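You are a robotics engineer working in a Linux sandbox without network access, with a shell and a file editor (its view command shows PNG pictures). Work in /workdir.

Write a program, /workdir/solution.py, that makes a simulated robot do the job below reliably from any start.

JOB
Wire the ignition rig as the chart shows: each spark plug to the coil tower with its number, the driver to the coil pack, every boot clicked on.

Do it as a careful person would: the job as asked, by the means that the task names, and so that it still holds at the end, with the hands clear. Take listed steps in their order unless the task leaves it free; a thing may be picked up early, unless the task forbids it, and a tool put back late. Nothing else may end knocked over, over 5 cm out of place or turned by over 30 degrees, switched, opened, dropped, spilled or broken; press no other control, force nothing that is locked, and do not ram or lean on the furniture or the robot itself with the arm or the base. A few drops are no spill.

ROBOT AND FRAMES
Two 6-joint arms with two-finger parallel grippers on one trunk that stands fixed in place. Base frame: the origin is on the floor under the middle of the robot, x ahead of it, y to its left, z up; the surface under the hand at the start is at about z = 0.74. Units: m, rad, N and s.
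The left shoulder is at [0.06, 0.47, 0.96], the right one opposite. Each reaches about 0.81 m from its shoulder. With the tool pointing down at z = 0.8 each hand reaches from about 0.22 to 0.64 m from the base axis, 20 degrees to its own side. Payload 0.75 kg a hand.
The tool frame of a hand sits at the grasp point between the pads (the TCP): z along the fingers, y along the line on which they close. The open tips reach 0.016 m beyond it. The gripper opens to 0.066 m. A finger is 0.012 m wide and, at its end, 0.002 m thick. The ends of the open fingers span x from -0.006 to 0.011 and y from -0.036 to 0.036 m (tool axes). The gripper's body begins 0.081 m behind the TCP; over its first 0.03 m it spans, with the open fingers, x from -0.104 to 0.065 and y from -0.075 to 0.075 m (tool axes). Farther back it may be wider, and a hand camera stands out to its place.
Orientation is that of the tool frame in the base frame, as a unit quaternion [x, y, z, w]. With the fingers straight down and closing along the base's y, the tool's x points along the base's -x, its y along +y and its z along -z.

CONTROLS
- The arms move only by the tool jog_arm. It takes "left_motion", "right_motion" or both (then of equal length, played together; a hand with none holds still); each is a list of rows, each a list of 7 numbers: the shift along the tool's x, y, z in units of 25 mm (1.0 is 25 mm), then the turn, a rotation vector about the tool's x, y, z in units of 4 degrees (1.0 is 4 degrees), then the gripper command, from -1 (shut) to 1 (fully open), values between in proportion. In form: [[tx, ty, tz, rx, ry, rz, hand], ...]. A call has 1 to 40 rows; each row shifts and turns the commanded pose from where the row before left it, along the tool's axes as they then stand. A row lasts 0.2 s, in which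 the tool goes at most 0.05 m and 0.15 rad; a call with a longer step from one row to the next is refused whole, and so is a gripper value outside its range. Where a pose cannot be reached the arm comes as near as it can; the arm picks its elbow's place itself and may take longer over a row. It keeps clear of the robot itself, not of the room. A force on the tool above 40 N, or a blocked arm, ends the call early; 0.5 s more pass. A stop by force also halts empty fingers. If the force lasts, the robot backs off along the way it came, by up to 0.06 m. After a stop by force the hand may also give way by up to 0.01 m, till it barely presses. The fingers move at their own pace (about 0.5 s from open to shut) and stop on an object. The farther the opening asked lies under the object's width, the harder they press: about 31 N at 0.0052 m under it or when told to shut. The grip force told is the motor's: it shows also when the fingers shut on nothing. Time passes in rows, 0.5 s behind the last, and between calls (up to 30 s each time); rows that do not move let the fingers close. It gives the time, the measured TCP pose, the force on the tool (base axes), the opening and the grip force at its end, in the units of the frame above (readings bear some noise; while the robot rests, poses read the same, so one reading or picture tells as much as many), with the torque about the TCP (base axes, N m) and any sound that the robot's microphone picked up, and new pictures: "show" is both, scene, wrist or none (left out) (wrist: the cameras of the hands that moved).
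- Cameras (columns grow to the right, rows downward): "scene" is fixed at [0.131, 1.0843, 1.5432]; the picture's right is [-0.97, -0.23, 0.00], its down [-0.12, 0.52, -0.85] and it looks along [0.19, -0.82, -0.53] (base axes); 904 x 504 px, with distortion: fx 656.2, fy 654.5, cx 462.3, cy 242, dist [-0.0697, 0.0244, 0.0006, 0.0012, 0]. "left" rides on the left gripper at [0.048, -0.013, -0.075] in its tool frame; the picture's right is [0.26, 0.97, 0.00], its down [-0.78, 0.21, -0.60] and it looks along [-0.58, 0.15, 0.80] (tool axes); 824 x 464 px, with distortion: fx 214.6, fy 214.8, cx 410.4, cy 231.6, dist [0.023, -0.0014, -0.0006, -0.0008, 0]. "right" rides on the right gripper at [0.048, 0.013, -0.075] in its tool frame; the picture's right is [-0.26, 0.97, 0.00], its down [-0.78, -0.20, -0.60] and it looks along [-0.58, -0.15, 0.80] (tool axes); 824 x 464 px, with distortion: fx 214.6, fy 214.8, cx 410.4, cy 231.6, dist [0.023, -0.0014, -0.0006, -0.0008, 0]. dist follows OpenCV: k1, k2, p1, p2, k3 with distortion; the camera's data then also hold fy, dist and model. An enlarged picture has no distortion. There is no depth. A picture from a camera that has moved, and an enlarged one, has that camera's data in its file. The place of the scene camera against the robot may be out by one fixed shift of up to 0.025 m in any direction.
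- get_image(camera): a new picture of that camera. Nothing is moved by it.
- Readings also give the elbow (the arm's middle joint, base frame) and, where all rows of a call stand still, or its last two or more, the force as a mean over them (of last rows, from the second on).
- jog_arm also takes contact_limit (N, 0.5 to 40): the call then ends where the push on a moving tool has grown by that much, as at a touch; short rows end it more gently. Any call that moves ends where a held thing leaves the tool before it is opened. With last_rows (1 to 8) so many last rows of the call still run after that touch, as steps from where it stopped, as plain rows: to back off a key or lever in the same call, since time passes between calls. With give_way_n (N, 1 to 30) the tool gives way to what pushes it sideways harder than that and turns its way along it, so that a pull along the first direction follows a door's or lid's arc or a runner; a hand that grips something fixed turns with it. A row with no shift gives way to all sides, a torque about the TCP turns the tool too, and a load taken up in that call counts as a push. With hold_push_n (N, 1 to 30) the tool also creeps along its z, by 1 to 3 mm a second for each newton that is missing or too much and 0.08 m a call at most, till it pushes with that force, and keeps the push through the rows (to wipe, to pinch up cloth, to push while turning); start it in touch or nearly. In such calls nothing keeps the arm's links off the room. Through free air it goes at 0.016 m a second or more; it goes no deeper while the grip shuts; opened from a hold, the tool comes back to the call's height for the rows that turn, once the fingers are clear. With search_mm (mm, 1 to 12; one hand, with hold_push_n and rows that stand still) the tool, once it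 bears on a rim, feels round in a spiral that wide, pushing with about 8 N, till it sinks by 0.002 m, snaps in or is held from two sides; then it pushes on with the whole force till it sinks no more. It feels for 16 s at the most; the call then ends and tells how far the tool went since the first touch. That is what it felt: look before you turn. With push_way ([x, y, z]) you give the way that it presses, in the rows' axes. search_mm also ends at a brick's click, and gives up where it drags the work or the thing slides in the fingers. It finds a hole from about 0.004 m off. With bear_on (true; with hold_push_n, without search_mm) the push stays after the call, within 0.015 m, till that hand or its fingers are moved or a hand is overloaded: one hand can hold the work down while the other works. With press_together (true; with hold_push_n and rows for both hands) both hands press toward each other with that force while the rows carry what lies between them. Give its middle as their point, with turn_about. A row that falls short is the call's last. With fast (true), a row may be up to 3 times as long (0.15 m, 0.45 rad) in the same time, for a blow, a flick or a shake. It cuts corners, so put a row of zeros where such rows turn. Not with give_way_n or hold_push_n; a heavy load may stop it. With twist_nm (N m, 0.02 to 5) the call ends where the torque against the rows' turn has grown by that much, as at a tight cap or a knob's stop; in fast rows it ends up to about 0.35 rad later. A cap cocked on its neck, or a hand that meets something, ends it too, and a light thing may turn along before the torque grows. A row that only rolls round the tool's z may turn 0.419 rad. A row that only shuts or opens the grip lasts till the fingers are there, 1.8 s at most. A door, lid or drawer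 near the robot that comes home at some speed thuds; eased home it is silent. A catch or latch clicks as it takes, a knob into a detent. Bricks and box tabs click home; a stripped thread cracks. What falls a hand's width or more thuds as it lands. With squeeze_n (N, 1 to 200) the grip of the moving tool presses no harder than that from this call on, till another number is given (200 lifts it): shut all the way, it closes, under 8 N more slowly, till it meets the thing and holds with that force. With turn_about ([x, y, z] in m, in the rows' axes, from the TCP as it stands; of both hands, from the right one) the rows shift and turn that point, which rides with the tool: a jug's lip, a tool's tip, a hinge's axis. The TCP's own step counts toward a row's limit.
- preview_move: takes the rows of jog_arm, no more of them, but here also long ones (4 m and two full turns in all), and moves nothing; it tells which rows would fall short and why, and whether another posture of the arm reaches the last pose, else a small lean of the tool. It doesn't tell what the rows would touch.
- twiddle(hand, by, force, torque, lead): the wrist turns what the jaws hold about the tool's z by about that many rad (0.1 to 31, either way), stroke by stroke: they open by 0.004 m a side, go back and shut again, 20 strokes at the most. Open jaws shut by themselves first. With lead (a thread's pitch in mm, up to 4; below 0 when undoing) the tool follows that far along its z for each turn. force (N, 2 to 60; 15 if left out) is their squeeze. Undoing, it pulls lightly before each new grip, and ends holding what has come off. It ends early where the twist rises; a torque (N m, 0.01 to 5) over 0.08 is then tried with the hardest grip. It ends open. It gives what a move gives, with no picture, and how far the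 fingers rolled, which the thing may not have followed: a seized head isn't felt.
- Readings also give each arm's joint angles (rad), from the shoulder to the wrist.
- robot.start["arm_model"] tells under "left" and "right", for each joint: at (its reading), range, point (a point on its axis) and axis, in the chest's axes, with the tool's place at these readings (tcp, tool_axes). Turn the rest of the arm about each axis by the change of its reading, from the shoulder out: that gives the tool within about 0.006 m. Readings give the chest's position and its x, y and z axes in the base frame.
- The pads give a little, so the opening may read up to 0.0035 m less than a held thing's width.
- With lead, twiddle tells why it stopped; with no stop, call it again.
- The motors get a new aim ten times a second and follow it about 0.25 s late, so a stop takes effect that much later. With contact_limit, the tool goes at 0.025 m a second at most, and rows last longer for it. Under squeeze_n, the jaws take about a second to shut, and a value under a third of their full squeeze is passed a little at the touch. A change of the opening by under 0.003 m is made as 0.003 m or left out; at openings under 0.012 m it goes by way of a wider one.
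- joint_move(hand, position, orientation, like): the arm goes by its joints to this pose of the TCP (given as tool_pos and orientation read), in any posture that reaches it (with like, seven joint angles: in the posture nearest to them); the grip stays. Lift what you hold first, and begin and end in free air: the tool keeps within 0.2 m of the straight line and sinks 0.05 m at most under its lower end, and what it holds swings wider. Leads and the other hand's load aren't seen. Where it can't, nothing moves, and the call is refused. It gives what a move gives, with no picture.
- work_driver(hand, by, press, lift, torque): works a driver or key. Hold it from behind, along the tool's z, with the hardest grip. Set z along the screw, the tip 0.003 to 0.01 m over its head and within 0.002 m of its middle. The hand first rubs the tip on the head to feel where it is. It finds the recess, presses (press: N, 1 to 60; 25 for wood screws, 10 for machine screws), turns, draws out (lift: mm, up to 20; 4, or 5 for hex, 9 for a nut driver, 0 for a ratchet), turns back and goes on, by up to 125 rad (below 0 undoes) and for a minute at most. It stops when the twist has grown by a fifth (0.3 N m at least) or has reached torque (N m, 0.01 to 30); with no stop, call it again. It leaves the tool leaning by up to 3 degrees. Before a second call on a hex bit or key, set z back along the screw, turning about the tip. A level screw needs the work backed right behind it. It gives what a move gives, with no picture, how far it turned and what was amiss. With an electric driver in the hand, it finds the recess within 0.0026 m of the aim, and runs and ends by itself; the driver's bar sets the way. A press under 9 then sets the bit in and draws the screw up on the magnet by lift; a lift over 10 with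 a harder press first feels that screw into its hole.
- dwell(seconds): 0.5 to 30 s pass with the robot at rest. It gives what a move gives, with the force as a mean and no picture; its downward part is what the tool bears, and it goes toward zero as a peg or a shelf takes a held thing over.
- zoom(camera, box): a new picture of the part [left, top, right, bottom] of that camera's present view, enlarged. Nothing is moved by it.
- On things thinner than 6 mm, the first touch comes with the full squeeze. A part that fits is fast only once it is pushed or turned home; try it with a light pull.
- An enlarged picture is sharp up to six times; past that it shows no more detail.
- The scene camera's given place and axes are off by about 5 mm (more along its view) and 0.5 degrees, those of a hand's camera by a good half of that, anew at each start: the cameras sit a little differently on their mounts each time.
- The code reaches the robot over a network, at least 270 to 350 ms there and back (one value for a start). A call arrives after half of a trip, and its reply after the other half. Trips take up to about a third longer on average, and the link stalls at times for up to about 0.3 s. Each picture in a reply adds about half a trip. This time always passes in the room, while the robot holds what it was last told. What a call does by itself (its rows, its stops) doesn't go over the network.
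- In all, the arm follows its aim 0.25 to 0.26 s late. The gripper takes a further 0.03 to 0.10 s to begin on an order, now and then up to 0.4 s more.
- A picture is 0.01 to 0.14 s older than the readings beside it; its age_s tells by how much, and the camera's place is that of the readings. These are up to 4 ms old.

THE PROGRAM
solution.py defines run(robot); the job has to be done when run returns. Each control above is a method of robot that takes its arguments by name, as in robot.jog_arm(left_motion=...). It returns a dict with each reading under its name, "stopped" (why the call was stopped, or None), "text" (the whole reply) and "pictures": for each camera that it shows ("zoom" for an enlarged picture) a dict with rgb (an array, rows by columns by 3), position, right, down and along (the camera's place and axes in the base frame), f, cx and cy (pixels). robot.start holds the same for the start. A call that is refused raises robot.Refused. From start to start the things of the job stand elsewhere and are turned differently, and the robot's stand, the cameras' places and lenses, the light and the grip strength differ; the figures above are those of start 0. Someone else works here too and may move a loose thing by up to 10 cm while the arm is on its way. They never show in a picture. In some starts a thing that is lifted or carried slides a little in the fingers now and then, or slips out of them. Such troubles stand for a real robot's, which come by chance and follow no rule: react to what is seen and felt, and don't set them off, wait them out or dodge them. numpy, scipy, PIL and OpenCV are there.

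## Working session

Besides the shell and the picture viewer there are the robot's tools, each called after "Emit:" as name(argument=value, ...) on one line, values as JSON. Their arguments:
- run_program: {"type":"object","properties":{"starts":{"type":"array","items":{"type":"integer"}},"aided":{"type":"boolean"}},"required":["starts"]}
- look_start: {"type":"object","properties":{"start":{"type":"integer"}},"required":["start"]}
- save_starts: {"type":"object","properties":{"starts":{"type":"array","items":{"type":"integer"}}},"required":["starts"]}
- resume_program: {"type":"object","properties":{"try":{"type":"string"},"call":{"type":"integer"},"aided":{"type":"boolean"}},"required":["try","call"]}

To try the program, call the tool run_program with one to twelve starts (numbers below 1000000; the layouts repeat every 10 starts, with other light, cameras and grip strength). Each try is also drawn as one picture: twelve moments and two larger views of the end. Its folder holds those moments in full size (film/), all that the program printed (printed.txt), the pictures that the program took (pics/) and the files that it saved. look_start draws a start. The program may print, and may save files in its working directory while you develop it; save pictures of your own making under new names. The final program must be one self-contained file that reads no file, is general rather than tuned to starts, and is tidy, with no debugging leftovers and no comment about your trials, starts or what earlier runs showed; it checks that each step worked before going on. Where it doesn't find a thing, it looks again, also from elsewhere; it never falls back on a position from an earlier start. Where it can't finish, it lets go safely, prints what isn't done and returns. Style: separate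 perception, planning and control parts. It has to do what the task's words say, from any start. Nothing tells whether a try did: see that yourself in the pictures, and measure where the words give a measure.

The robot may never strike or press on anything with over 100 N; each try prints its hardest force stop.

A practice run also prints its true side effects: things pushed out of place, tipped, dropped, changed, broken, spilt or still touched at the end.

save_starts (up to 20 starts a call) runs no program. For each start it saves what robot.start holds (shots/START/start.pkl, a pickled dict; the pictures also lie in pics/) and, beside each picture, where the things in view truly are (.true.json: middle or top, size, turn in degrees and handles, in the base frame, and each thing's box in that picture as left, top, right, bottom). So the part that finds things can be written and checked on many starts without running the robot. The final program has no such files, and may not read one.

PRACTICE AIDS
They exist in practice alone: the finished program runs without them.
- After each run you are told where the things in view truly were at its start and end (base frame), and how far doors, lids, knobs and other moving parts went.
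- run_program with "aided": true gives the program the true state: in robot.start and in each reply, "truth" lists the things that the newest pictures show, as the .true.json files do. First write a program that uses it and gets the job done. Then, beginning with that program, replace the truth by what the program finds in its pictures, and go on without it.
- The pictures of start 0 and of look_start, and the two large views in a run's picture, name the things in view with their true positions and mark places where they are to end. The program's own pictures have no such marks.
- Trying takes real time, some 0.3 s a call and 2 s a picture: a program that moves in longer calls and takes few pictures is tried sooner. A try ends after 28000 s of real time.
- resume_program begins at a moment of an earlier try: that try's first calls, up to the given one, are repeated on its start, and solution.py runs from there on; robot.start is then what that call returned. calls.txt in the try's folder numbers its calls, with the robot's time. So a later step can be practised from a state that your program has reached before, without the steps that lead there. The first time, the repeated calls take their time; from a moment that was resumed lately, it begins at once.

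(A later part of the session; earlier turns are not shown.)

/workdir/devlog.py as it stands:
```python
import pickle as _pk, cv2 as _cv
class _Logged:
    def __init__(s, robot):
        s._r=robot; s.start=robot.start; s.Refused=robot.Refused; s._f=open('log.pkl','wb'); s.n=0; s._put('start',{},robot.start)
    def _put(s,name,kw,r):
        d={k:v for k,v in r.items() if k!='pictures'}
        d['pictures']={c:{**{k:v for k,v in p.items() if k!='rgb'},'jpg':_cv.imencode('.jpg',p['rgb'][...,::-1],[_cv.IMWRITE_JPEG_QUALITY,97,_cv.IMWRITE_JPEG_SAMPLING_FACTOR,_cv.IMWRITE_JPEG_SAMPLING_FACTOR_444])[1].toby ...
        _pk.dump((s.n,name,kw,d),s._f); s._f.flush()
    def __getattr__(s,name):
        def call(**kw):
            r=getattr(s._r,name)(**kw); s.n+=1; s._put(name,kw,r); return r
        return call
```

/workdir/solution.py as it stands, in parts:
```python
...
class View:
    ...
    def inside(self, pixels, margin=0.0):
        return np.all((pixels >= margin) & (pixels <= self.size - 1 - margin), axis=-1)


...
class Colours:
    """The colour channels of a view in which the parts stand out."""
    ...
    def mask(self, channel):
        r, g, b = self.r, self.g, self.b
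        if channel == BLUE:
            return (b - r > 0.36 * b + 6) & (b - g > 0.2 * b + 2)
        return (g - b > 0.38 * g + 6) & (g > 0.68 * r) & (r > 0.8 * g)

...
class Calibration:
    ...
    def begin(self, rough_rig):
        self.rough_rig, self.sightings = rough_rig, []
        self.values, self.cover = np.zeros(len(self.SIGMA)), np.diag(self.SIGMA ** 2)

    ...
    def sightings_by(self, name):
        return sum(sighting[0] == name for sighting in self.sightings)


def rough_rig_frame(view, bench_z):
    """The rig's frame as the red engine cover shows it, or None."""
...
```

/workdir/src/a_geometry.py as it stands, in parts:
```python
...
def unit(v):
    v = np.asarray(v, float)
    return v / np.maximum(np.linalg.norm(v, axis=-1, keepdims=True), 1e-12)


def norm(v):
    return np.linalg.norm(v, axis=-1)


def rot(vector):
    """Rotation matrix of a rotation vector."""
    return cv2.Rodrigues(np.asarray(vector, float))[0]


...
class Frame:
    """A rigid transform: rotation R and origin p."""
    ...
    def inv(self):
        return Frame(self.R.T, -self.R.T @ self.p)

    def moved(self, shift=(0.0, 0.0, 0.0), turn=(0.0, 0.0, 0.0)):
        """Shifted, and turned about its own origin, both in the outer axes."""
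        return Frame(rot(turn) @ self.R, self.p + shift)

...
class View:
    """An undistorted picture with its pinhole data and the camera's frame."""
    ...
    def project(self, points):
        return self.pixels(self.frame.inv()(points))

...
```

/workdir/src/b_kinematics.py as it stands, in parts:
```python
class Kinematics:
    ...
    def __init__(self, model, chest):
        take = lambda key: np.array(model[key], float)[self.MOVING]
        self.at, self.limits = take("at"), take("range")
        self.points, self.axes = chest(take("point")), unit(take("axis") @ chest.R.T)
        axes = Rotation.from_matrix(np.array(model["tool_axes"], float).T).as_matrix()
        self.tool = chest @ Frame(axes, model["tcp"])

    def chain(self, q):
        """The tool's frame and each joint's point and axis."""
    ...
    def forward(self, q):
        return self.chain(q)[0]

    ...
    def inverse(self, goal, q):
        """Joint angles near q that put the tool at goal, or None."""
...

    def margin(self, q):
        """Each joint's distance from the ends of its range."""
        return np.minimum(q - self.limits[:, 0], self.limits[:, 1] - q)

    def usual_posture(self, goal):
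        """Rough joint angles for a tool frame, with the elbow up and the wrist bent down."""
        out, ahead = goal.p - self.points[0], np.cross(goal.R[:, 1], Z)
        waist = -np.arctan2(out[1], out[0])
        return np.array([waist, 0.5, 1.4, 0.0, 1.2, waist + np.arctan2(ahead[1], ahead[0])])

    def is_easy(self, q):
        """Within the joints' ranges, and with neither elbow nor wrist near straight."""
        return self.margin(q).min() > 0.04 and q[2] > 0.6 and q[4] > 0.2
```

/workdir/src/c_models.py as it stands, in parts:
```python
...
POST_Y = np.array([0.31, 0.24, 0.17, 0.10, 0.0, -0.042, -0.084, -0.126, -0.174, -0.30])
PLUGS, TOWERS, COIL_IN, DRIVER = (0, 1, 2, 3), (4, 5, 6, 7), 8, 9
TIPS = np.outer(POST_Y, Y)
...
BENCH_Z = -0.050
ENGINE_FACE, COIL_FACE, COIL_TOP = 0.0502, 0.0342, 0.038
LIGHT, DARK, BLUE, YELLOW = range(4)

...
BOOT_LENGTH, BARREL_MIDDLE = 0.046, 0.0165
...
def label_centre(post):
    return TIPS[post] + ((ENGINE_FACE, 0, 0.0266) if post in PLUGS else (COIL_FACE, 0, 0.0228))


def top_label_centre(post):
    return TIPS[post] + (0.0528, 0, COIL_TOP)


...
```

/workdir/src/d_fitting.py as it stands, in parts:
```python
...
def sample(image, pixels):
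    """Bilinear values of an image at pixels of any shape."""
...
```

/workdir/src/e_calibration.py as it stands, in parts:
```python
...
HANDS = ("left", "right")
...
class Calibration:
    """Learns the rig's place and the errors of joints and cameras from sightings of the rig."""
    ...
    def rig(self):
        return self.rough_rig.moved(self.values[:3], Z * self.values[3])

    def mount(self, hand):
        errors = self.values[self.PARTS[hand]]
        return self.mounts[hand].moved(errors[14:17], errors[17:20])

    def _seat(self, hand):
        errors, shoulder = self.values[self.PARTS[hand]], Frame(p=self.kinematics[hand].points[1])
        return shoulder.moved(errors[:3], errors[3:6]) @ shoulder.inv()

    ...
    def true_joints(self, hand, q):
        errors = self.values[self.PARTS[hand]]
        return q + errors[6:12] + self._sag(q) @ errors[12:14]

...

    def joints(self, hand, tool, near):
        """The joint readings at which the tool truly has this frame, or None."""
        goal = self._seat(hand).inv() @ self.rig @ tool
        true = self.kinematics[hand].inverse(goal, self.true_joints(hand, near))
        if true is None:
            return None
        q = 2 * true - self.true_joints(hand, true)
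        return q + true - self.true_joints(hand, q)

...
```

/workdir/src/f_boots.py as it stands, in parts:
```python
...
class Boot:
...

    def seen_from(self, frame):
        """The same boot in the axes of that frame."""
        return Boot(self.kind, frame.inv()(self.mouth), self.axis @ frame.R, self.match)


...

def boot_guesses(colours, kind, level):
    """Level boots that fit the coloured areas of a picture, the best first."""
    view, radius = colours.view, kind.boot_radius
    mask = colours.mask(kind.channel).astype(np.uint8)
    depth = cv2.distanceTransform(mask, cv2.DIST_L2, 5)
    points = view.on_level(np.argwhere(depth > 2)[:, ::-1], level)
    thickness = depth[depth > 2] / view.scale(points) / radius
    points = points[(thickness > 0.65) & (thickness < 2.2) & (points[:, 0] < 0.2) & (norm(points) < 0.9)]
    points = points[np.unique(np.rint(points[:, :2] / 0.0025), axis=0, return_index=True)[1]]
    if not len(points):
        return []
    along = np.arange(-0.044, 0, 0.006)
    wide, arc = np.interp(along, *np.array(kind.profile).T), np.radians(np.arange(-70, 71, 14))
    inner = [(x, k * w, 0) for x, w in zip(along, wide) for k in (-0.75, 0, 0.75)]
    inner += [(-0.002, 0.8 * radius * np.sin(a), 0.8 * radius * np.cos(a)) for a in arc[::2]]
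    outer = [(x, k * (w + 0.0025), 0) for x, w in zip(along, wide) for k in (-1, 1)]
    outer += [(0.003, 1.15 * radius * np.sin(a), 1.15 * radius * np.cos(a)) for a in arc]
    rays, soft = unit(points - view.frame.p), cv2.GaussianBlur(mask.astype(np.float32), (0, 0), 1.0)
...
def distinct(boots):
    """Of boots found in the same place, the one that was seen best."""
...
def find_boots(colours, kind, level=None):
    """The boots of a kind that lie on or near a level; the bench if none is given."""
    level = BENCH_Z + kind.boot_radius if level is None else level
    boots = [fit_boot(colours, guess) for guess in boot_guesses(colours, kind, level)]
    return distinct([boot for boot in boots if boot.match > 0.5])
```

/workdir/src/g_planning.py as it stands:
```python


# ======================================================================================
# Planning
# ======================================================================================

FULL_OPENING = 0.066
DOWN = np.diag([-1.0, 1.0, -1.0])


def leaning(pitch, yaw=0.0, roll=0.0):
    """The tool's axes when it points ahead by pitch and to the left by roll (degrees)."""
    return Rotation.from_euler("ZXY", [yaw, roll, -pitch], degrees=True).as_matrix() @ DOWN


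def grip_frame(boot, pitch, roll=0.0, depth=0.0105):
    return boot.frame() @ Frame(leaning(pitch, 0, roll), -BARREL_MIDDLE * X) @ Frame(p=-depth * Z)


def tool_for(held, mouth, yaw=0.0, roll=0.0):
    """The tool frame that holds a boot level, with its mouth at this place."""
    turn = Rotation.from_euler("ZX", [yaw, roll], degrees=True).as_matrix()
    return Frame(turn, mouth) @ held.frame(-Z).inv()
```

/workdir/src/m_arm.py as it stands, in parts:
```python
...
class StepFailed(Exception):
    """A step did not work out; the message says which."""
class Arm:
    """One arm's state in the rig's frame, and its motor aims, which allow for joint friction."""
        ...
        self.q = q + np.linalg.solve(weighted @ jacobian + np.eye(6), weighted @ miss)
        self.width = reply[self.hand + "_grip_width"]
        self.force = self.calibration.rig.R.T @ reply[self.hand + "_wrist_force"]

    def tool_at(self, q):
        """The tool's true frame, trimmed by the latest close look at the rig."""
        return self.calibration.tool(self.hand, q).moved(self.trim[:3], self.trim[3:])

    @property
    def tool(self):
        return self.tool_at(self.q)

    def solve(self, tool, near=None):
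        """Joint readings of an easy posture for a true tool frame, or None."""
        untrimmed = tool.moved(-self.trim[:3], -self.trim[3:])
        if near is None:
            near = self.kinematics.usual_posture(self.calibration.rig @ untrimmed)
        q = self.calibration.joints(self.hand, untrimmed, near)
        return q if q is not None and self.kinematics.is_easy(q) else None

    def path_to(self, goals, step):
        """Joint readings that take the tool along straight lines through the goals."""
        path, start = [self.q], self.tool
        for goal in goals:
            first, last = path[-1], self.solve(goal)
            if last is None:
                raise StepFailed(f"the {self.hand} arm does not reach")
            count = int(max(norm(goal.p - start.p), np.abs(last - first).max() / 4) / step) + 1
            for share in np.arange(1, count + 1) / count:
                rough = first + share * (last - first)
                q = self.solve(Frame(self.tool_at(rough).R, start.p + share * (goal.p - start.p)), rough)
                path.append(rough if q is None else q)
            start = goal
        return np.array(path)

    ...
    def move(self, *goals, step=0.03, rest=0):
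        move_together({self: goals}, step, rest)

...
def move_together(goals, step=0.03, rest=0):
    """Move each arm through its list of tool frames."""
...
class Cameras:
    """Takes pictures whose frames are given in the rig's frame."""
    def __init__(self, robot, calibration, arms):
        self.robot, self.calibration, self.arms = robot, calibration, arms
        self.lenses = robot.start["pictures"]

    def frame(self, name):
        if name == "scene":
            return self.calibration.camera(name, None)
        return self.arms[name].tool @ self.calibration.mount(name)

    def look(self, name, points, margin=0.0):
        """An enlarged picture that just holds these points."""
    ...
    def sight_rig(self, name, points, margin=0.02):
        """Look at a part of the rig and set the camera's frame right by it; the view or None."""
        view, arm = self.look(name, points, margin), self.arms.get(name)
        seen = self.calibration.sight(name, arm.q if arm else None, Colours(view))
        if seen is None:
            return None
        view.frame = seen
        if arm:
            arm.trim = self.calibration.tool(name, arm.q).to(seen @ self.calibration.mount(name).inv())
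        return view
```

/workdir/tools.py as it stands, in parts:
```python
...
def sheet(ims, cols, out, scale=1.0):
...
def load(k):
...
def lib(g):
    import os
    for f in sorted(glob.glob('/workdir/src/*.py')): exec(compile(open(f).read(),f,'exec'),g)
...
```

```bash
cd /workdir && cp exp.py exp7.py && mkdir -p old7 && cp src/*.py old7/ && python - <<'E'
s=open('src/b_kinematics.py').read()
old=s[s.index("    def usual_posture"):s.index("    def is_easy")]
new='''    def usual_posture(self, goal):
        """Joint angles for a tool frame with the elbow up and the wrist bent down, or None."""
        tool, (_, shoulder, elbow, _, wrist, _), _ = self.upright
        upper, fore, out = elbow - shoulder, wrist - elbow, goal(tool.inv()(wrist)) - shoulder
        a, b, reach = norm(upper), norm(fore), norm(out)
        if not 0.1 < reach < a + b:
            return None
        waist, slope = -np.arctan2(out[1], out[0]), np.arctan2(norm(out[:2]), out[2])
        lift = slope - np.arccos((a * a + reach ** 2 - b * b) / (2 * a * reach)) - np.arctan2(upper[0], upper[2])
        bend = slope + np.arccos((b * b + reach ** 2 - a * a) / (2 * b * reach)) - np.arctan2(fore[0], fore[2])
        rest = (rot(-Z * waist) @ rot(Y * bend)).T @ goal.R @ tool.R.T
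        return np.array([waist, lift, bend - lift, -np.arctan2(rest[1, 2], rest[0, 2]),
                         np.arccos(np.clip(rest[2, 2], -1, 1)), -np.arctan2(rest[2, 1], -rest[2, 0])])

'''
s=s.replace(old,new).replace('''Frame(axes, model["tcp"])
''','''Frame(axes, model["tcp"])
        self.upright = self.chain(np.zeros(6))
''')
old=s[s.index("    def margin"):s.index("    def usual_posture")]
s=s.replace(old,'').replace("return self.margin(q).min() > 0.04 and q[2] > 0.6 and q[4] > 0.2","margin = np.minimum(q - self.limits[:, 0], self.limits[:, 1] - q).min()\n        return margin > 0.04 and q[2] > 0.6 and q[4] > 0.2 and abs(q[3]) < 1.9")
open('src/b_kinematics.py','w').write(s)

s=open('src/e_calibration.py').read()
s=s.replace("def joints(self, hand, tool, near):","def joints(self, hand, tool):")
s=s.replace('''        goal = self._seat(hand).inv() @ self.rig @ tool
        true = self.kinematics[hand].inverse(goal, self.true_joints(hand, near))
''','''        goal, kinematics = self._seat(hand).inv() @ self.rig @ tool, self.kinematics[hand]
        rough = kinematics.usual_posture(goal)
        true = None if rough is None else kinematics.inverse(goal, rough)
''')
open('src/e_calibration.py','w').write(s)

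s=open('src/m_arm.py').read()
old=s[s.index("    def solve"):s.index("    def path_to")]
new='''    def solve(self, tool):
        """Joint readings of an easy posture for a true tool frame, or None."""
        q = self.calibration.joints(self.hand, tool.moved(-self.trim[:3], -self.trim[3:]))
        return q if q is not None and self.kinematics.is_easy(q) else None

'''
s=s.replace(old,new).replace("(goal.p - start.p)), rough)","(goal.p - start.p)))")
s=s.replace('''    def path_to(''','''    def nearest(self, tool):
        """This tool frame, drawn in toward the shoulder till the arm reaches it."""
        shoulder = self.calibration.rig.inv()(self.kinematics.points[1])
        inward = unit((shoulder - tool.p) * (1, 1, 0))
        near = (tool.moved(inward * shift) for shift in np.arange(0, 0.25, 0.01))
        return next((frame for frame in near if self.solve(frame) is not None), tool)

    def path_to(''')
open('src/m_arm.py','w').write(s)
E
cat > t17.py <<'E'
from tools import *
lib(globals())
import time
L=load(7); st=L[0][3]; cal=Calibration(st); k=cal.kinematics['left']
rng=np.random.default_rng(0)
print(max(np.abs(k.usual_posture(k.forward(q))-q).max() for q in rng.uniform([-1,0,.7,-1.5,.3,-3],[1,1,2,1.5,2,3],(50,6))))
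class Rb: start=st
arms={h:Arm(Rb,h,cal) for h in HANDS}
t=time.time(); [arms['left'].solve(Frame(leaning(0),[.35,.3,.9])) for i in range(100)]; print((time.time()-t)*10,'ms')
xs,ys=np.meshgrid(np.arange(.7,.1,-.002),np.arange(.7,-.7,-.002),indexing='ij'); P=np.dstack([xs,ys,xs*0+.75])
ims=[]
for pitch,x in((0,.315),(13,.40)):
    im=np.zeros((*xs.shape,3),np.uint8)
    for c,(h,a) in enumerate(arms.items()):
        v=View(st['pictures'][h]); free=(cv2.GaussianBlur(v.rgb.max(2),(0,0),2)>50).astype(np.uint8)*255
        T=Frame(leaning(pitch,-15*a.side),[x,.27*a.side,1.15]); print(a.solve(T)); v.frame=T@cal.mount(h)
        im[...,c+1]=sample(free,v.project(P))
    cv2.rectangle(im,(75,50),(625,250),(255,255,255),1); ims.append(im)
for n in (34,35):
    pass
for h in HANDS:
    v=View(st['pictures'][h]); ims.append(sample(v.rgb,v.project(P-[0,0,.01]))[...,::-1])
sheet(ims,2,'view/a.jpg')
E
python t17.py
```

```text
0.0011359788770950452
0.5736899375915527 ms
[ 0.66 -0.08  1.35  0.    1.86  0.4 ]
[ 0.67 -0.07  1.35  0.    1.86  0.4 ]
[ 0.57  0.01  1.27 -0.07  1.64  0.29]
[ 0.57  0.02  1.27 -0.07  1.64  0.29]
```

View /workdir/view/a.jpg

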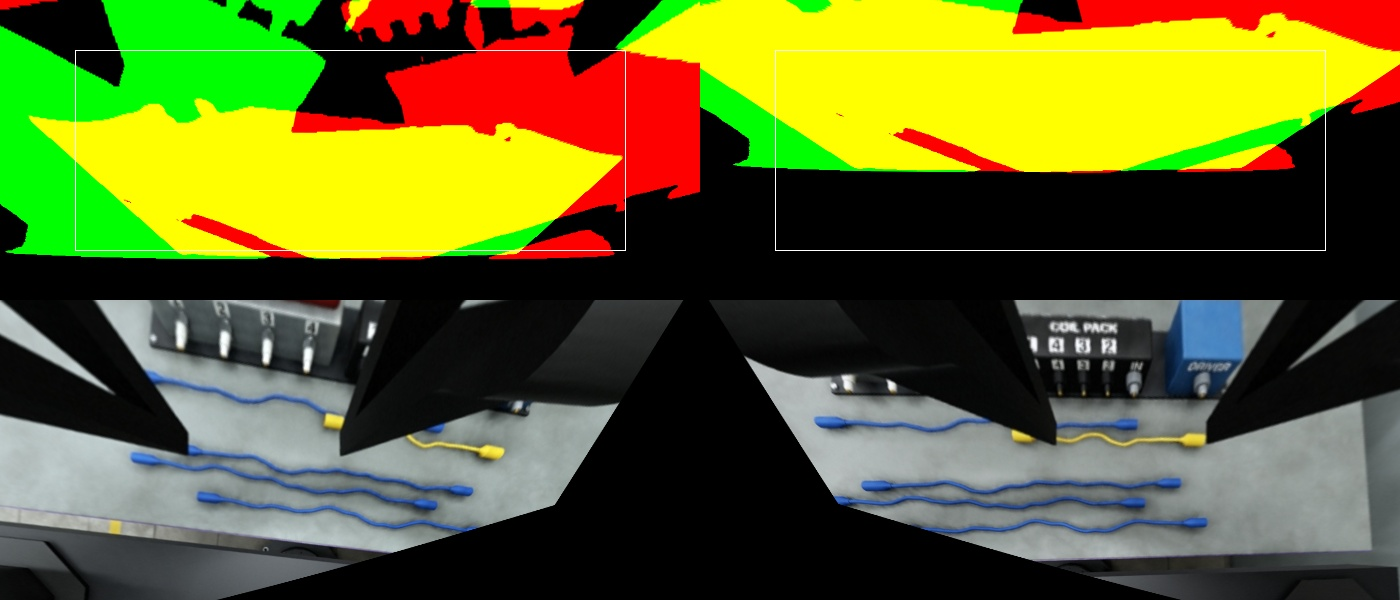

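```bash
cd /workdir && python - <<'E'
s=open('src/c_models.py').read()
s=s.replace('''LIGHT, DARK, BLUE''','''SEAT_DEPTH = 0.0147
DRIVER_BOX = np.array([(0.034, -0.347, BENCH_Z), (0.125, -0.253, 0.040)])
RIG_BOXES = np.array([DRIVER_BOX,
                      [(0.0305, -0.38, BENCH_Z), (0.19, 0.39, -0.044)],    # base plate
                      [(COIL_FACE, -0.205, BENCH_Z), (0.12, 0.03, COIL_TOP)],
                      [(ENGINE_FACE, 0.055, BENCH_Z), (0.17, 0.355, 0.042)],
                      [(0.066, 0.065, 0.042), (0.15, 0.345, 0.065)],       # engine cover
                      [(0.19, -0.8, BENCH_Z), (0.5, 0.8, 0.6)]])           # chart and back wall
LIGHT, DARK, BLUE''')
open('src/c_models.py','w').write(s)
s=open('src/f_boots.py').read()
s=s.replace('''    mask = colours.mask(kind.channel).astype(np.uint8)
    depth = cv2.distanceTransform(mask, cv2.DIST_L2, 5)
''','''    mask = colours.mask(kind.channel).astype(np.uint8)
    depth = cv2.distanceTransform(mask, cv2.DIST_L2, 5)
''')
s=s.replace('''    points = points[(thickness > 0.65) & (thickness < 2.2) & (points[:, 0] < 0.2) & (norm(points) < 0.9)]
    points = points[np.unique(np.rint(points[:, :2] / 0.0025), axis=0, return_index=True)[1]]
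''','''    points = points[(thickness > 0.65) & (thickness < 2.2) & (points[:, 0] < 0.19) & (norm(points) < 0.9)]
    points = points[np.unique(np.rint(points[:, :2] / 0.0025), axis=0, return_index=True)[1]]
    points = points[~behind_driver(view.frame.p, points)]
''')
s=s.replace('''def boot_guesses(''','''def behind_driver(eye, points):
    """Whether the driver's blue box lies on the line of sight to each point."""
    shares = (DRIVER_BOX[:, None] - eye) / (points - eye + 1e-9)
    enters, leaves = shares.min(axis=0).max(axis=1), shares.max(axis=0).min(axis=1)
    return np.maximum(enters, 0) < np.minimum(leaves, 1)


def boot_guesses(''')
s+='''

def placed_from_afar(boot, eye):
    """A far boot's size tells its distance poorly: set it on its post or on the bench."""
    for tip in TIPS:
        mouth = eye + (boot.mouth - eye) * eye[2] / (eye[2] - boot.mouth[2])
        if (boot.axis[0] > 0.9 and abs(boot.mouth[2]) < 0.028 and abs(mouth[1] - tip[1]) < 0.006
                and 0.002 < mouth[0] < 0.024):
            return Boot(boot.kind, mouth, boot.axis, boot.match)
    middle, level = eye + 0.975 * (boot.middle - eye), BENCH_Z + boot.kind.boot_radius
    if middle[2] > level + 0.018:
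        return Boot(boot.kind, middle + BARREL_MIDDLE * boot.axis, boot.axis, boot.match)
    middle, axis = eye + (middle - eye) * (level - eye[2]) / (middle[2] - eye[2]), unit(boot.axis * (1, 1, 0))
    return Boot(boot.kind, middle + BARREL_MIDDLE * axis, axis, boot.match)


# ======================================================================================
# Perception: the numbers on plugs and towers
# ======================================================================================


class Labels:
    """Keeps the sharpest picture of each number, and matches plugs with towers by them."""

    def __init__(self):
        self.digits = {}

    def collect(self, view):
        light = view.rgb.astype(np.float32).mean(axis=2)
        places = [(post, label_centre(post), Z, 0.0085 if post in PLUGS else 0.0073) for post in PLUGS + TOWERS]
        places += [(post, top_label_centre(post), X, 0.0098) for post in TOWERS]
        across, upward = np.meshgrid(*[np.linspace(1, -1, 48)] * 2)
        for post, centre, up, half in places:
            pixels = view.project(centre + half * (across[..., None] * Y + upward[..., None] * up))
            sharpness = np.linalg.svd([pixels[0, -1] - pixels[0, 0], pixels[-1, 0] - pixels[0, 0]])[1][-1]
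            if view.inside(pixels).all() and sharpness > self.digits.get(post, (14,))[0]:
                digit = self.cut_out(sample(light, pixels))
                if digit is not None:
                    self.digits[post] = sharpness, digit

    @staticmethod
    def cut_out(patch):
        """The dark figure on a light label, brought to one size; None if anything covers it."""
        ink = (1 - patch / max(np.percentile(patch, 80), 1.0)).clip(0, 1)
        rows, columns = np.nonzero(ink > 0.5)
        if not 0.06 < len(rows) / ink.size < 0.4 or (ink[:, [1, -2]] > 0.5).any() or np.ptp(rows) < 24:
            return None
        steps = np.linspace(-0.5, 0.5, 24) * np.ptp(rows)
        grid = np.dstack(np.meshgrid(columns.mean() + 0.8 * steps, (rows.min() + rows.max()) / 2 + steps))
        digit = cv2.GaussianBlur(sample(ink.astype(np.float32), grid), (0, 0), 1.0).ravel()
        return unit(digit - digit.mean())

    def missing(self):
        return [post for post in PLUGS + TOWERS if post not in self.digits]

    def tower_of_plug(self):
        """For each plug the tower with the same number; None unless all are clear."""
        if self.missing():
            return None
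        alike = np.array([[self.digits[plug][1] @ self.digits[tower][1] for tower in TOWERS] for plug in PLUGS])
        best = alike.argmax(axis=1)
        if len(set(best)) < len(PLUGS) or alike.max(axis=1).min() < 0.7:
            return None
        return {plug: TOWERS[choice] for plug, choice in zip(PLUGS, best)}
'''
s=s.replace('''    def seen_from(''','''    @property
    def post(self):
        """The post that it sits on, or None."""
        post = int(np.abs(POST_Y - self.mouth[1]).argmin())
        near = norm(self.mouth[1:] - TIPS[post, 1:]) < 0.007 and self.mouth[0] > 0.002
        return post if near and self.axis[0] > 0.9 else None

    def seen_from(''')
open('src/f_boots.py','w').write(s)
s=open('src/m_arm.py').read()
s=s.replace('''        self.lenses = robot.start["pictures"]
''','''        self.lenses, self.labels = robot.start["pictures"], Labels()
''').replace('''        view.frame = seen
''','''        view.frame = seen
        self.labels.collect(view)
''')
open('src/m_arm.py','w').write(s)
E
cat > src/n_looking.py <<'E'


# ======================================================================================
# Control: looking round
# ======================================================================================

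START_BENCH_Z = 0.74


def find_rig(robot, calibration, arms, cameras):
    """Find the rig roughly, with the scene camera or else with a hand's."""
    for x, y, z in ((0.34, 0.58, 0.92), (0.36, 0.25, 1.12), (0.30, 0.45, 1.05), (0.42, 0.15, 1.05)):
        calibration.begin(Frame())
        move_together({arm: [Frame(DOWN, (0.36, 0.35 * arm.side, 1.02)), Frame(DOWN, (x, y * arm.side, z))]
                       for arm in arms.values()})
        for name in ("scene", "left"):
            rough = rough_rig_frame(View(robot.get_image(camera=name)["pictures"][name]), START_BENCH_Z)
            if rough is not None:
                calibration.begin(rough)
                if cameras.sight_rig(name, TIPS, 0.06) is not None:
                    return
    raise StepFailed("the rig was not found")


def calibrate(arm, cameras):
    """Sight the rig from several sides till the hand is where it is reckoned to be."""
    side, middle = arm.side, 0.01 + 0.12 * arm.side
    stations = [((-0.07, 0.0, 0.22), (0, 0, 0)), ((-0.06, -0.06, 0.12), (30, 0, -20)),
                ((-0.06, 0.12, 0.12), (20, -35, 0)), ((-0.03, 0.06, 0.14), (0, 70, 0)),
                ((-0.05, 0.10, 0.09), (35, 0, 0))]
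    arm.move(resting(side, 0.22))
    for turn, ((x, y, z), (pitch, yaw, roll)) in enumerate(stations * 3):
        place = np.array([x, middle + y * side, z]) + turn // len(stations) * np.array([-0.01, 0.03 * side, 0.02])
        arm.move(arm.nearest(Frame(leaning(pitch, yaw * side, roll * side), place)), rest=1)
        span = (place[2] + 0.04) * Y
        view = cameras.sight_rig(arm.hand, place[1] * Y + [span, -span, (0.05, 0, 0.04), (0.03, 0, BENCH_Z)])
        close, arm.trim = view is not None and norm(arm.trim[:3]) < 0.002, np.zeros(6)
        if close and arm.calibration.sightings_by(arm.hand) >= len(stations):
            return arm.move(resting(side))
    raise StepFailed(f"the {arm.hand} hand's camera did not make out the rig")


def read_numbers(arms, cameras):
    """Which tower belongs to which plug."""
    for height in (0.07, 0.10, 0.05):
        pairs = cameras.labels.tower_of_plug()
        if pairs:
            return pairs
        if not cameras.labels.missing():
            cameras.labels = Labels()
        for arm, posts in ((arms["left"], PLUGS), (arms["right"], TOWERS)):
            for post in posts:
                if post in cameras.labels.missing():
                    station = Frame(leaning(30, 0, -20 * arm.side), TIPS[post] + (-0.03, 0.02 * arm.side, height))
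                    arm.move(arm.nearest(station), rest=1)
                    cameras.sight_rig(arm.hand, around_post(post))
            arm.trim = np.zeros(6)
            arm.move(resting(arm.side))
    raise StepFailed("the numbers on the rig were not read")


def survey(arms, cameras, shift=0.0):
    """All boots that these arms see from above, each on its side of the bench."""
    to_rig, boots = cameras.calibration.rig.inv(), []
    for arm in arms:
        arm.opening, arm.trim = FULL_OPENING, np.zeros(6)
    for pitch, x, strip in ((-3, 0.315, (0.16, 0.47)), (10, 0.385, (0.33, 0.64))):
        move_together({arm: [to_rig @ Frame(leaning(pitch, -15 * arm.side), (x, (0.27 + shift) * arm.side, 1.15))]
                       for arm in arms}, 0.04, rest=1)
        for arm in arms:
            corners = [(x, y * arm.side, START_BENCH_Z) for x in strip for y in (-0.05, 0.58)]
            colours = Colours(cameras.look(arm.hand, to_rig(corners)))
            boots += [placed_from_afar(boot, colours.view.frame.p)
                      for kind in (PLUG_LEAD, DRIVER_LEAD) for boot in find_boots(colours, kind)]
    return distinct(boots)
E
cat >> src/g_planning.py <<'E'


def resting(side, height=0.15):
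    return Frame(DOWN, (-0.16, 0.36 * side, height))


def around_post(post):
    """Points of the rig that a picture must hold to show where a post is."""
    return TIPS[post] + [(0, -0.07, 0), (0, 0.07, 0), (0.05, 0, 0.04), (0.03, 0, BENCH_Z)]
E
cat > exp.py <<'E'
np.set_printoptions(precision=1,suppress=True,linewidth=200)
def setup(robot):
    cal=Calibration(robot.start); arms={h:Arm(robot,h,cal) for h in HANDS}; cams=Cameras(robot,cal,arms)
    find_rig(robot,cal,arms,cams)
    for a in arms.values(): calibrate(a,cams)
    return cal,arms,cams
def run(robot):
    robot=_Logged(robot)
    cal,arms,cams=setup(robot)
    n=robot.n; p=read_numbers(arms,cams)
    print(n,robot.n,cal.rig.p*1e3,list(p.values()),len(survey(list(arms.values()),cams)))
E
cat devlog.py src/*.py exp.py > solution.py; python -c "import solution"
```

```text
(no output)
```

Emit:
run_program(starts=[0,1,3,4,5,6,7,8,9], aided=true)

```text
start 0: the program ran to its end; ended at 67 s after 35 calls; force stops 0; side effects: none; picture: runs/008_start0/film.png
truly, at the start (base frame, m): blue lead middle [0.249, -0.032, 0.745]; blue lead boot middle [0.27, 0.241, 0.749], turned -4.0 degrees; blue lead boot middle [0.228, -0.304, 0.749], turned 175.0 degrees; blue lead middle [0.386, -0.098, 0.745]; blue lead boot middle [0.432, 0.171, 0.75], turned 176.0 degrees; blue lead boot middle [0.351, -0.369, 0.749], turned -6.0 degrees; blue lead middle [0.372, 0.072, 0.745]; blue lead boot middle [0.391, 0.344, 0.749], turned -4.0 degrees; blue lead boot middle [0.353, -0.201, 0.749], turned 176.0 degrees; blue lead middle [0.426, 0.074, 0.745]; blue lead boot middle [0.435, 0.348, 0.749], turned -2.0 degrees; blue lead boot middle [0.413, -0.199, 0.749], turned 171.0 degrees;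 yellow lead middle [0.445, -0.148, 0.746]; yellow lead boot middle [0.442, 0.015, 0.751], turned -179.0 degrees; yellow lead boot middle [0.45, -0.311, 0.751], turned -179.0 degrees
truly, at the end (base frame, m): blue lead middle [0.249, -0.032, 0.745]; blue lead boot middle [0.27, 0.241, 0.749], turned -4.0 degrees; blue lead boot middle [0.228, -0.304, 0.749], turned 175.0 degrees; blue lead middle [0.386, -0.098, 0.745]; blue lead boot middle [0.432, 0.171, 0.75], turned 176.0 degrees; blue lead boot middle [0.351, -0.369, 0.749], turned -6.0 degrees; blue lead middle [0.372, 0.072, 0.745]; blue lead boot middle [0.391, 0.344, 0.749], turned -4.0 degrees; blue lead boot middle [0.353, -0.201, 0.749], turned 176.0 degrees; blue lead middle [0.426, 0.074, 0.745]; blue lead boot middle [0.435, 0.348, 0.749], turned -2.0 degrees; blue lead boot middle [0.413, -0.199, 0.749], turned 171.0 degrees; yellow lead middle [0.445, -0.148, 0.746]; yellow lead boot middle [0.442, 0.015, 0.751], turned -179.0 degrees; yellow lead boot middle [0.45, -0.311, 0.751], turned -179.0 degrees
29 29 [497.1 -13.7 793.3] [4, 7, 6, 5] 10

start 1: the program ran to its end; ended at 67 s after 35 calls; force stops 0; side effects: none; picture: runs/008_start1/film.png
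truly, at the start (base frame, m): blue lead middle [0.27, 0.099, 0.745]; blue lead boot middle [0.282, 0.372, 0.749], turned -2.0 degrees; blue lead boot middle [0.258, -0.173, 0.749], turned 177.0 degrees; blue lead middle [0.302, -0.012, 0.745]; blue lead boot middle [0.327, 0.26, 0.749], turned -6.0 degrees; blue lead boot middle [0.276, -0.284, 0.749], turned 175.0 degrees; blue lead middle [0.378, 0.135, 0.745]; blue lead boot middle [0.414, 0.406, 0.749], turned -10.0 degrees; blue lead boot middle [0.353, -0.137, 0.749], turned 173.0 degrees; blue lead middle [0.394, -0.022, 0.745]; blue lead boot middle [0.436, 0.247, 0.749], turned -12.0 degrees; blue lead boot middle [0.369, -0.294, 0.749], turned 175.0 degrees; yellow lead middle [0.467, -0.155, 0.746]; yellow lead boot middle [0.464, 0.008, 0.751], turned -179.0 degrees; yellow lead boot middle [0.47, -0.318, 0.751], turned -179.0 degrees
truly, at the end (base frame, m): blue lead middle [0.27, 0.099, 0.745]; blue lead boot middle [0.282, 0.372, 0.749], turned -2.0 degrees; blue lead boot middle [0.258, -0.173, 0.749], turned 177.0 degrees; blue lead middle [0.302, -0.012, 0.745]; blue lead boot middle [0.327, 0.26, 0.749], turned -6.0 degrees; blue lead boot middle [0.276, -0.284, 0.749], turned 175.0 degrees; blue lead middle [0.378, 0.135, 0.745]; blue lead boot middle [0.414, 0.406, 0.749], turned -10.0 degrees; blue lead boot middle [0.353, -0.137, 0.749], turned 173.0 degrees; blue lead middle [0.394, -0.022, 0.745]; blue lead boot middle [0.436, 0.247, 0.749], turned -12.0 degrees; blue lead boot middle [0.369, -0.294, 0.749], turned 175.0 degrees; yellow lead middle [0.467, -0.155, 0.746]; yellow lead boot middle [0.464, 0.008, 0.751], turned -179.0 degrees; yellow lead boot middle [0.47, -0.318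, 0.751], turned -179.0 degrees
29 29 [496.2  37.5 789.1] [4, 7, 6, 5] 10

start 3: the program ran to its end; ended at 70 s after 35 calls; force stops 0; side effects: none; picture: runs/008_start3/film.png
truly, at the start (base frame, m): blue lead middle [0.384, -0.051, 0.745]; blue lead boot middle [0.418, 0.221, 0.749], turned -6.0 degrees; blue lead boot middle [0.353, -0.322, 0.749], turned 173.0 degrees; blue lead middle [0.287, -0.001, 0.745]; blue lead boot middle [0.307, 0.271, 0.749], turned -5.0 degrees; blue lead boot middle [0.265, -0.273, 0.749], turned 176.0 degrees; blue lead middle [0.331, 0.103, 0.745]; blue lead boot middle [0.318, 0.375, 0.749], turned 6.0 degrees; blue lead boot middle [0.314, -0.169, 0.749], turned 172.0 degrees; blue lead middle [0.415, 0.037, 0.745]; blue lead boot middle [0.443, 0.309, 0.749], turned -6.0 degrees; blue lead boot middle [0.386, -0.234, 0.749], turned 173.0 degrees; yellow lead middle [0.455, -0.047, 0.746]; yellow lead boot middle [0.432, 0.114, 0.751], turned -173.0 degrees; yellow lead boot middle [0.478, -0.209, 0.751], turned -172.0 degrees
truly, at the end (base frame, m): blue lead middle [0.384, -0.051, 0.745]; blue lead boot middle [0.418, 0.221, 0.749], turned -6.0 degrees; blue lead boot middle [0.353, -0.322, 0.749], turned 173.0 degrees; blue lead middle [0.287, -0.001, 0.745]; blue lead boot middle [0.307, 0.271, 0.749], turned -5.0 degrees; blue lead boot middle [0.265, -0.273, 0.749], turned 176.0 degrees; blue lead middle [0.331, 0.103, 0.745]; blue lead boot middle [0.318, 0.375, 0.749], turned 6.0 degrees; blue lead boot middle [0.314, -0.169, 0.749], turned 172.0 degrees; blue lead middle [0.415, 0.037, 0.745]; blue lead boot middle [0.443, 0.309, 0.749], turned -6.0 degrees; blue lead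 boot middle [0.386, -0.234, 0.749], turned 173.0 degrees; yellow lead middle [0.455, -0.047, 0.746]; yellow lead boot middle [0.432, 0.114, 0.751], turned -173.0 degrees; yellow lead boot middle [0.478, -0.209, 0.751], turned -172.0 degrees
29 29 [492.3  37.3 790.9] [4, 7, 6, 5] 10

start 4: the program ran to its end; ended at 70 s after 35 calls; force stops 0; side effects: none; picture: runs/008_start4/film.png
truly, at the start (base frame, m): blue lead middle [0.313, -0.002, 0.745]; blue lead boot middle [0.31, 0.272, 0.749], turned 1.0 degrees; blue lead boot middle [0.316, -0.274, 0.749], turned -180.0 degrees; blue lead middle [0.371, 0.026, 0.745]; blue lead boot middle [0.346, 0.298, 0.749], turned 5.0 degrees; blue lead boot middle [0.394, -0.246, 0.749], turned -175.0 degrees; blue lead middle [0.461, 0.2, 0.745]; blue lead boot middle [0.392, 0.464, 0.749], turned 15.0 degrees; blue lead boot middle [0.53, -0.064, 0.749], turned 15.0 degrees; blue lead middle [0.464, -0.08, 0.745]; blue lead boot middle [0.44, 0.192, 0.749], turned 5.0 degrees; blue lead boot middle [0.489, -0.352, 0.749], turned -175.0 degrees; yellow lead middle [0.54, -0.068, 0.752]; yellow lead boot middle [0.547, 0.095, 0.751], turned 172.0 degrees; yellow lead boot middle [0.549, -0.231, 0.751], turned 8.0 degrees
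truly, at the end (base frame, m): blue lead middle [0.313, -0.002, 0.745]; blue lead boot middle [0.31, 0.272, 0.749], turned 1.0 degrees; blue lead boot middle [0.316, -0.274, 0.749], turned -180.0 degrees; blue lead middle [0.371, 0.026, 0.745]; blue lead boot middle [0.346, 0.298, 0.749], turned 5.0 degrees; blue lead boot middle [0.394, -0.246, 0.749], turned -175.0 degrees; blue lead middle [0.461, 0.2, 0.745]; blue lead boot middle [0.392, 0.464, 0.749], turned 15.0 degrees; blue lead boot middle [0.53, -0.064, 0.749], turned 15.0 degrees; blue lead middle [0.464, -0.08, 0.745]; blue lead boot middle [0.44, 0.192, 0.749], turned 5.0 degrees; blue lead boot middle [0.489, -0.352, 0.749], turned -175.0 degrees; yellow lead middle [0.54, -0.068, 0.752]; yellow lead boot middle [0.547, 0.095, 0.751], turned 172.0 degrees; yellow lead boot middle [0.549, -0.231, 0.751], turned 8.0 degrees
29 29 [549.   48.2 788.7] [4, 7, 6, 5] 9

start 5: the program ran to its end; ended at 68 s after 35 calls; force stops 0; side effects: none; picture: runs/008_start5/film.png
truly, at the start (base frame, m): blue lead middle [0.264, 0.061, 0.745]; blue lead boot middle [0.276, 0.334, 0.749], turned -2.0 degrees; blue lead boot middle [0.252, -0.211, 0.749], turned 170.0 degrees; blue lead middle [0.307, -0.05, 0.745]; blue lead boot middle [0.297, 0.223, 0.749], turned 2.0 degrees; blue lead boot middle [0.315, -0.323, 0.749], turned -178.0 degrees; blue lead middle [0.381, 0.111, 0.747]; blue lead boot middle [0.45, 0.373, 0.749], turned -2.0 degrees; blue lead boot middle [0.261, -0.132, 0.757], turned 65.0 degrees; blue lead middle [0.351, 0.044, 0.745]; blue lead boot middle [0.332, 0.315, 0.749], turned 0.0 degrees; blue lead boot middle [0.419, -0.218, 0.749], turned -159.0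 degrees; yellow lead middle [0.456, -0.056, 0.746]; yellow lead boot middle [0.451, 0.107, 0.751], turned -179.0 degrees; yellow lead boot middle [0.459, -0.219, 0.751], turned -179.0 degrees
truly, at the end (base frame, m): blue lead middle [0.264, 0.061, 0.745]; blue lead boot middle [0.276, 0.334, 0.749], turned -2.0 degrees; blue lead boot middle [0.252, -0.211, 0.749], turned 170.0 degrees; blue lead middle [0.307, -0.05, 0.745]; blue lead boot middle [0.297, 0.223, 0.749], turned 2.0 degrees; blue lead boot middle [0.315, -0.323, 0.749], turned -178.0 degrees; blue lead middle [0.381, 0.111, 0.747]; blue lead boot middle [0.45, 0.373, 0.749], turned -2.0 degrees; blue lead boot middle [0.261, -0.132, 0.757], turned 65.0 degrees; blue lead middle [0.351, 0.044, 0.745]; blue lead boot middle [0.332, 0.315, 0.749], turned 0.0 degrees; blue lead boot middle [0.419, -0.218, 0.749], turned -159.0 degrees; yellow lead middle [0.456, -0.056, 0.746]; yellow lead boot middle [0.451, 0.107, 0.751], turned -179.0 degrees; yellow lead boot middle [0.459, -0.219, 0.751], turned -179.0 degrees
29 29 [498.2  44.5 787.8] [4, 7, 6, 5] 10

start 6: the program ran to its end; ended at 71 s after 35 calls; force stops 0; side effects: none; picture: runs/008_start6/film.png
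truly, at the start (base frame, m): blue lead middle [0.294, 0.009, 0.745]; blue lead boot middle [0.294, 0.283, 0.749], turned 0.0 degrees; blue lead boot middle [0.294, -0.263, 0.749], turned 180.0 degrees; blue lead middle [0.342, -0.071, 0.745]; blue lead boot middle [0.335, 0.202, 0.749], turned 1.0 degrees; blue lead boot middle [0.348, -0.344, 0.749], turned -179.0 degrees; blue lead middle [0.478, -0.038, 0.745]; blue lead boot middle [0.501, 0.234, 0.749], turned -5.0 degrees; blue lead boot middle [0.466, -0.311, 0.749], turned 179.0 degrees; blue lead middle [0.401, 0.049, 0.745]; blue lead boot middle [0.381, 0.321, 0.749], turned 6.0 degrees; blue lead boot middle [0.392, -0.223, 0.749], turned 170.0 degrees; yellow lead middle [0.522, -0.136, 0.746]; yellow lead boot middle [0.522, 0.027, 0.751], turned 180.0 degrees; yellow lead boot middle [0.521, -0.299, 0.751], turned -180.0 degrees
truly, at the end (base frame, m): blue lead middle [0.294, 0.009, 0.745]; blue lead boot middle [0.294, 0.283, 0.749], turned 0.0 degrees; blue lead boot middle [0.294, -0.263, 0.749], turned 180.0 degrees; blue lead middle [0.342, -0.071, 0.745]; blue lead boot middle [0.335, 0.202, 0.749], turned 1.0 degrees; blue lead boot middle [0.348, -0.344, 0.749], turned -179.0 degrees; blue lead middle [0.478, -0.038, 0.745]; blue lead boot middle [0.501, 0.234, 0.749], turned -5.0 degrees; blue lead boot middle [0.466, -0.311, 0.749], turned 179.0 degrees; blue lead middle [0.401, 0.049, 0.745]; blue lead boot middle [0.381, 0.321, 0.749], turned 6.0 degrees; blue lead boot middle [0.392, -0.223, 0.749], turned 170.0 degrees; yellow lead middle [0.522, -0.136, 0.746]; yellow lead boot middle [0.522, 0.027, 0.751], turned 180.0 degrees; yellow lead boot middle [0.521, -0.299, 0.751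], turned -180.0 degrees
29 29 [538.9  41.3 789.6] [4, 7, 6, 5] 10

start 7: the program ran to its end; ended at 73 s after 37 calls; force stops 0; side effects: none; picture: runs/008_start7/film.png
truly, at the start (base frame, m): blue lead middle [0.299, -0.158, 0.745]; blue lead boot middle [0.29, 0.115, 0.749], turned 2.0 degrees; blue lead boot middle [0.309, -0.431, 0.749], turned -178.0 degrees; blue lead middle [0.373, -0.154, 0.745]; blue lead boot middle [0.374, 0.12, 0.749], turned 0.0 degrees; blue lead boot middle [0.374, -0.427, 0.749], turned -177.0 degrees; blue lead middle [0.442, 0.065, 0.747]; blue lead boot middle [0.438, 0.331, 0.749], turned -11.0 degrees; blue lead boot middle [0.529, -0.188, 0.751], turned -98.0 degrees; blue lead middle [0.47, -0.071, 0.745]; blue lead boot middle [0.465, 0.201, 0.749], turned -4.0 degrees; blue lead boot middle [0.521, -0.337, 0.749], turned -162.0 degrees; yellow lead middle [0.496, -0.099, 0.746]; yellow lead boot middle [0.481, 0.063, 0.751], turned -179.0 degrees; yellow lead boot middle [0.517, -0.261, 0.751], turned -171.0 degrees
truly, at the end (base frame, m): blue lead middle [0.299, -0.158, 0.745]; blue lead boot middle [0.29, 0.115, 0.749], turned 2.0 degrees; blue lead boot middle [0.309, -0.431, 0.749], turned -178.0 degrees; blue lead middle [0.373, -0.154, 0.745]; blue lead boot middle [0.374, 0.12, 0.749], turned 0.0 degrees; blue lead boot middle [0.374, -0.427, 0.749], turned -177.0 degrees; blue lead middle [0.442, 0.065, 0.747]; blue lead boot middle [0.438, 0.331, 0.749], turned -11.0 degrees; blue lead boot middle [0.529, -0.188, 0.751], turned -98.0 degrees; blue lead middle [0.47, -0.071, 0.745]; blue lead boot middle [0.465, 0.201, 0.749], turned -4.0 degrees; blue lead boot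 middle [0.521, -0.337, 0.749], turned -162.0 degrees; yellow lead middle [0.496, -0.099, 0.746]; yellow lead boot middle [0.481, 0.063, 0.751], turned -179.0 degrees; yellow lead boot middle [0.517, -0.261, 0.751], turned -171.0 degrees
27 31 [551.2 -65.7 792.1] [4, 7, 6, 5] 10

start 8: the program ran to its end; ended at 71 s after 35 calls; force stops 0; side effects: none; picture: runs/008_start8/film.png
truly, at the start (base frame, m): blue lead middle [0.256, 0.061, 0.745]; blue lead boot middle [0.258, 0.335, 0.749], turned 0.0 degrees; blue lead boot middle [0.255, -0.211, 0.749], turned 179.0 degrees; blue lead middle [0.41, -0.194, 0.745]; blue lead boot middle [0.436, 0.078, 0.751], turned -173.0 degrees; blue lead boot middle [0.388, -0.466, 0.749], turned 174.0 degrees; blue lead middle [0.351, 0.005, 0.745]; blue lead boot middle [0.328, 0.277, 0.749], turned 5.0 degrees; blue lead boot middle [0.374, -0.267, 0.749], turned -175.0 degrees; blue lead middle [0.437, 0.003, 0.745]; blue lead boot middle [0.402, 0.273, 0.749], turned 3.0 degrees; blue lead boot middle [0.481, -0.266, 0.749], turned -174.0 degrees; yellow lead middle [0.472, -0.133, 0.759]; yellow lead boot middle [0.506, 0.019, 0.802], turned 38.0 degrees; yellow lead boot middle [0.448, -0.292, 0.751], turned 168.0 degrees
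truly, at the end (base frame, m): blue lead middle [0.256, 0.061, 0.745]; blue lead boot middle [0.258, 0.335, 0.749], turned 0.0 degrees; blue lead boot middle [0.255, -0.211, 0.749], turned 179.0 degrees; blue lead middle [0.41, -0.194, 0.745]; blue lead boot middle [0.436, 0.078, 0.751], turned -173.0 degrees; blue lead boot middle [0.388, -0.466, 0.749], turned 174.0 degrees; blue lead middle [0.351, 0.005, 0.745]; blue lead boot middle [0.328, 0.277, 0.749], turned 5.0 degrees; blue lead boot middle [0.374, -0.267, 0.749], turned -175.0 degrees; blue lead middle [0.437, 0.003, 0.745]; blue lead boot middle [0.402, 0.273, 0.749], turned 3.0 degrees; blue lead boot middle [0.481, -0.266, 0.749], turned -174.0 degrees; yellow lead middle [0.472, -0.133, 0.759]; yellow lead boot middle [0.506, 0.019, 0.802], turned 38.0 degrees; yellow lead boot middle [0.448, -0.292, 0.751], turned 168.0 degrees
29 29 [486.8 -64.3 791.1] [4, 7, 6, 5] 10

start 9: the program ran to its end; ended at 66 s after 33 calls; force stops 0; side effects: none; picture: runs/008_start9/film.png
truly, at the start (base frame, m): blue lead middle [0.248, 0.078, 0.745]; blue lead boot middle [0.243, 0.351, 0.749], turned 1.0 degrees; blue lead boot middle [0.254, -0.195, 0.749], turned -179.0 degrees; blue lead middle [0.298, 0.08, 0.745]; blue lead boot middle [0.299, 0.354, 0.749], turned 0.0 degrees; blue lead boot middle [0.297, -0.192, 0.749], turned 180.0 degrees; blue lead middle [0.343, 0.071, 0.745]; blue lead boot middle [0.347, 0.344, 0.749], turned -1.0 degrees; blue lead boot middle [0.339, -0.202, 0.749], turned 179.0 degrees; blue lead middle [0.413, 0.077, 0.745]; blue lead boot middle [0.444, 0.349, 0.749], turned -6.0 degrees; blue lead boot middle [0.383, -0.194, 0.749], turned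 173.0 degrees; yellow lead middle [0.473, -0.046, 0.746]; yellow lead boot middle [0.46, 0.116, 0.751], turned -175.0 degrees; yellow lead boot middle [0.486, -0.209, 0.751], turned -175.0 degrees
truly, at the end (base frame, m): blue lead middle [0.248, 0.078, 0.745]; blue lead boot middle [0.243, 0.351, 0.749], turned 1.0 degrees; blue lead boot middle [0.254, -0.195, 0.749], turned -179.0 degrees; blue lead middle [0.298, 0.08, 0.745]; blue lead boot middle [0.299, 0.354, 0.749], turned 0.0 degrees; blue lead boot middle [0.297, -0.192, 0.749], turned 180.0 degrees; blue lead middle [0.343, 0.071, 0.745]; blue lead boot middle [0.347, 0.344, 0.749], turned -1.0 degrees; blue lead boot middle [0.339, -0.202, 0.749], turned 179.0 degrees; blue lead middle [0.413, 0.077, 0.745]; blue lead boot middle [0.444, 0.349, 0.749], turned -6.0 degrees; blue lead boot middle [0.383, -0.194, 0.749], turned 173.0 degrees; yellow lead middle [0.473, -0.046, 0.746]; yellow lead boot middle [0.46, 0.116, 0.751], turned -175.0 degrees; yellow lead boot middle [0.486, -0.209, 0.751], turned -175.0 degrees
27 27 [497.1  42.6 791.9] [4, 7, 6, 5] 10
```

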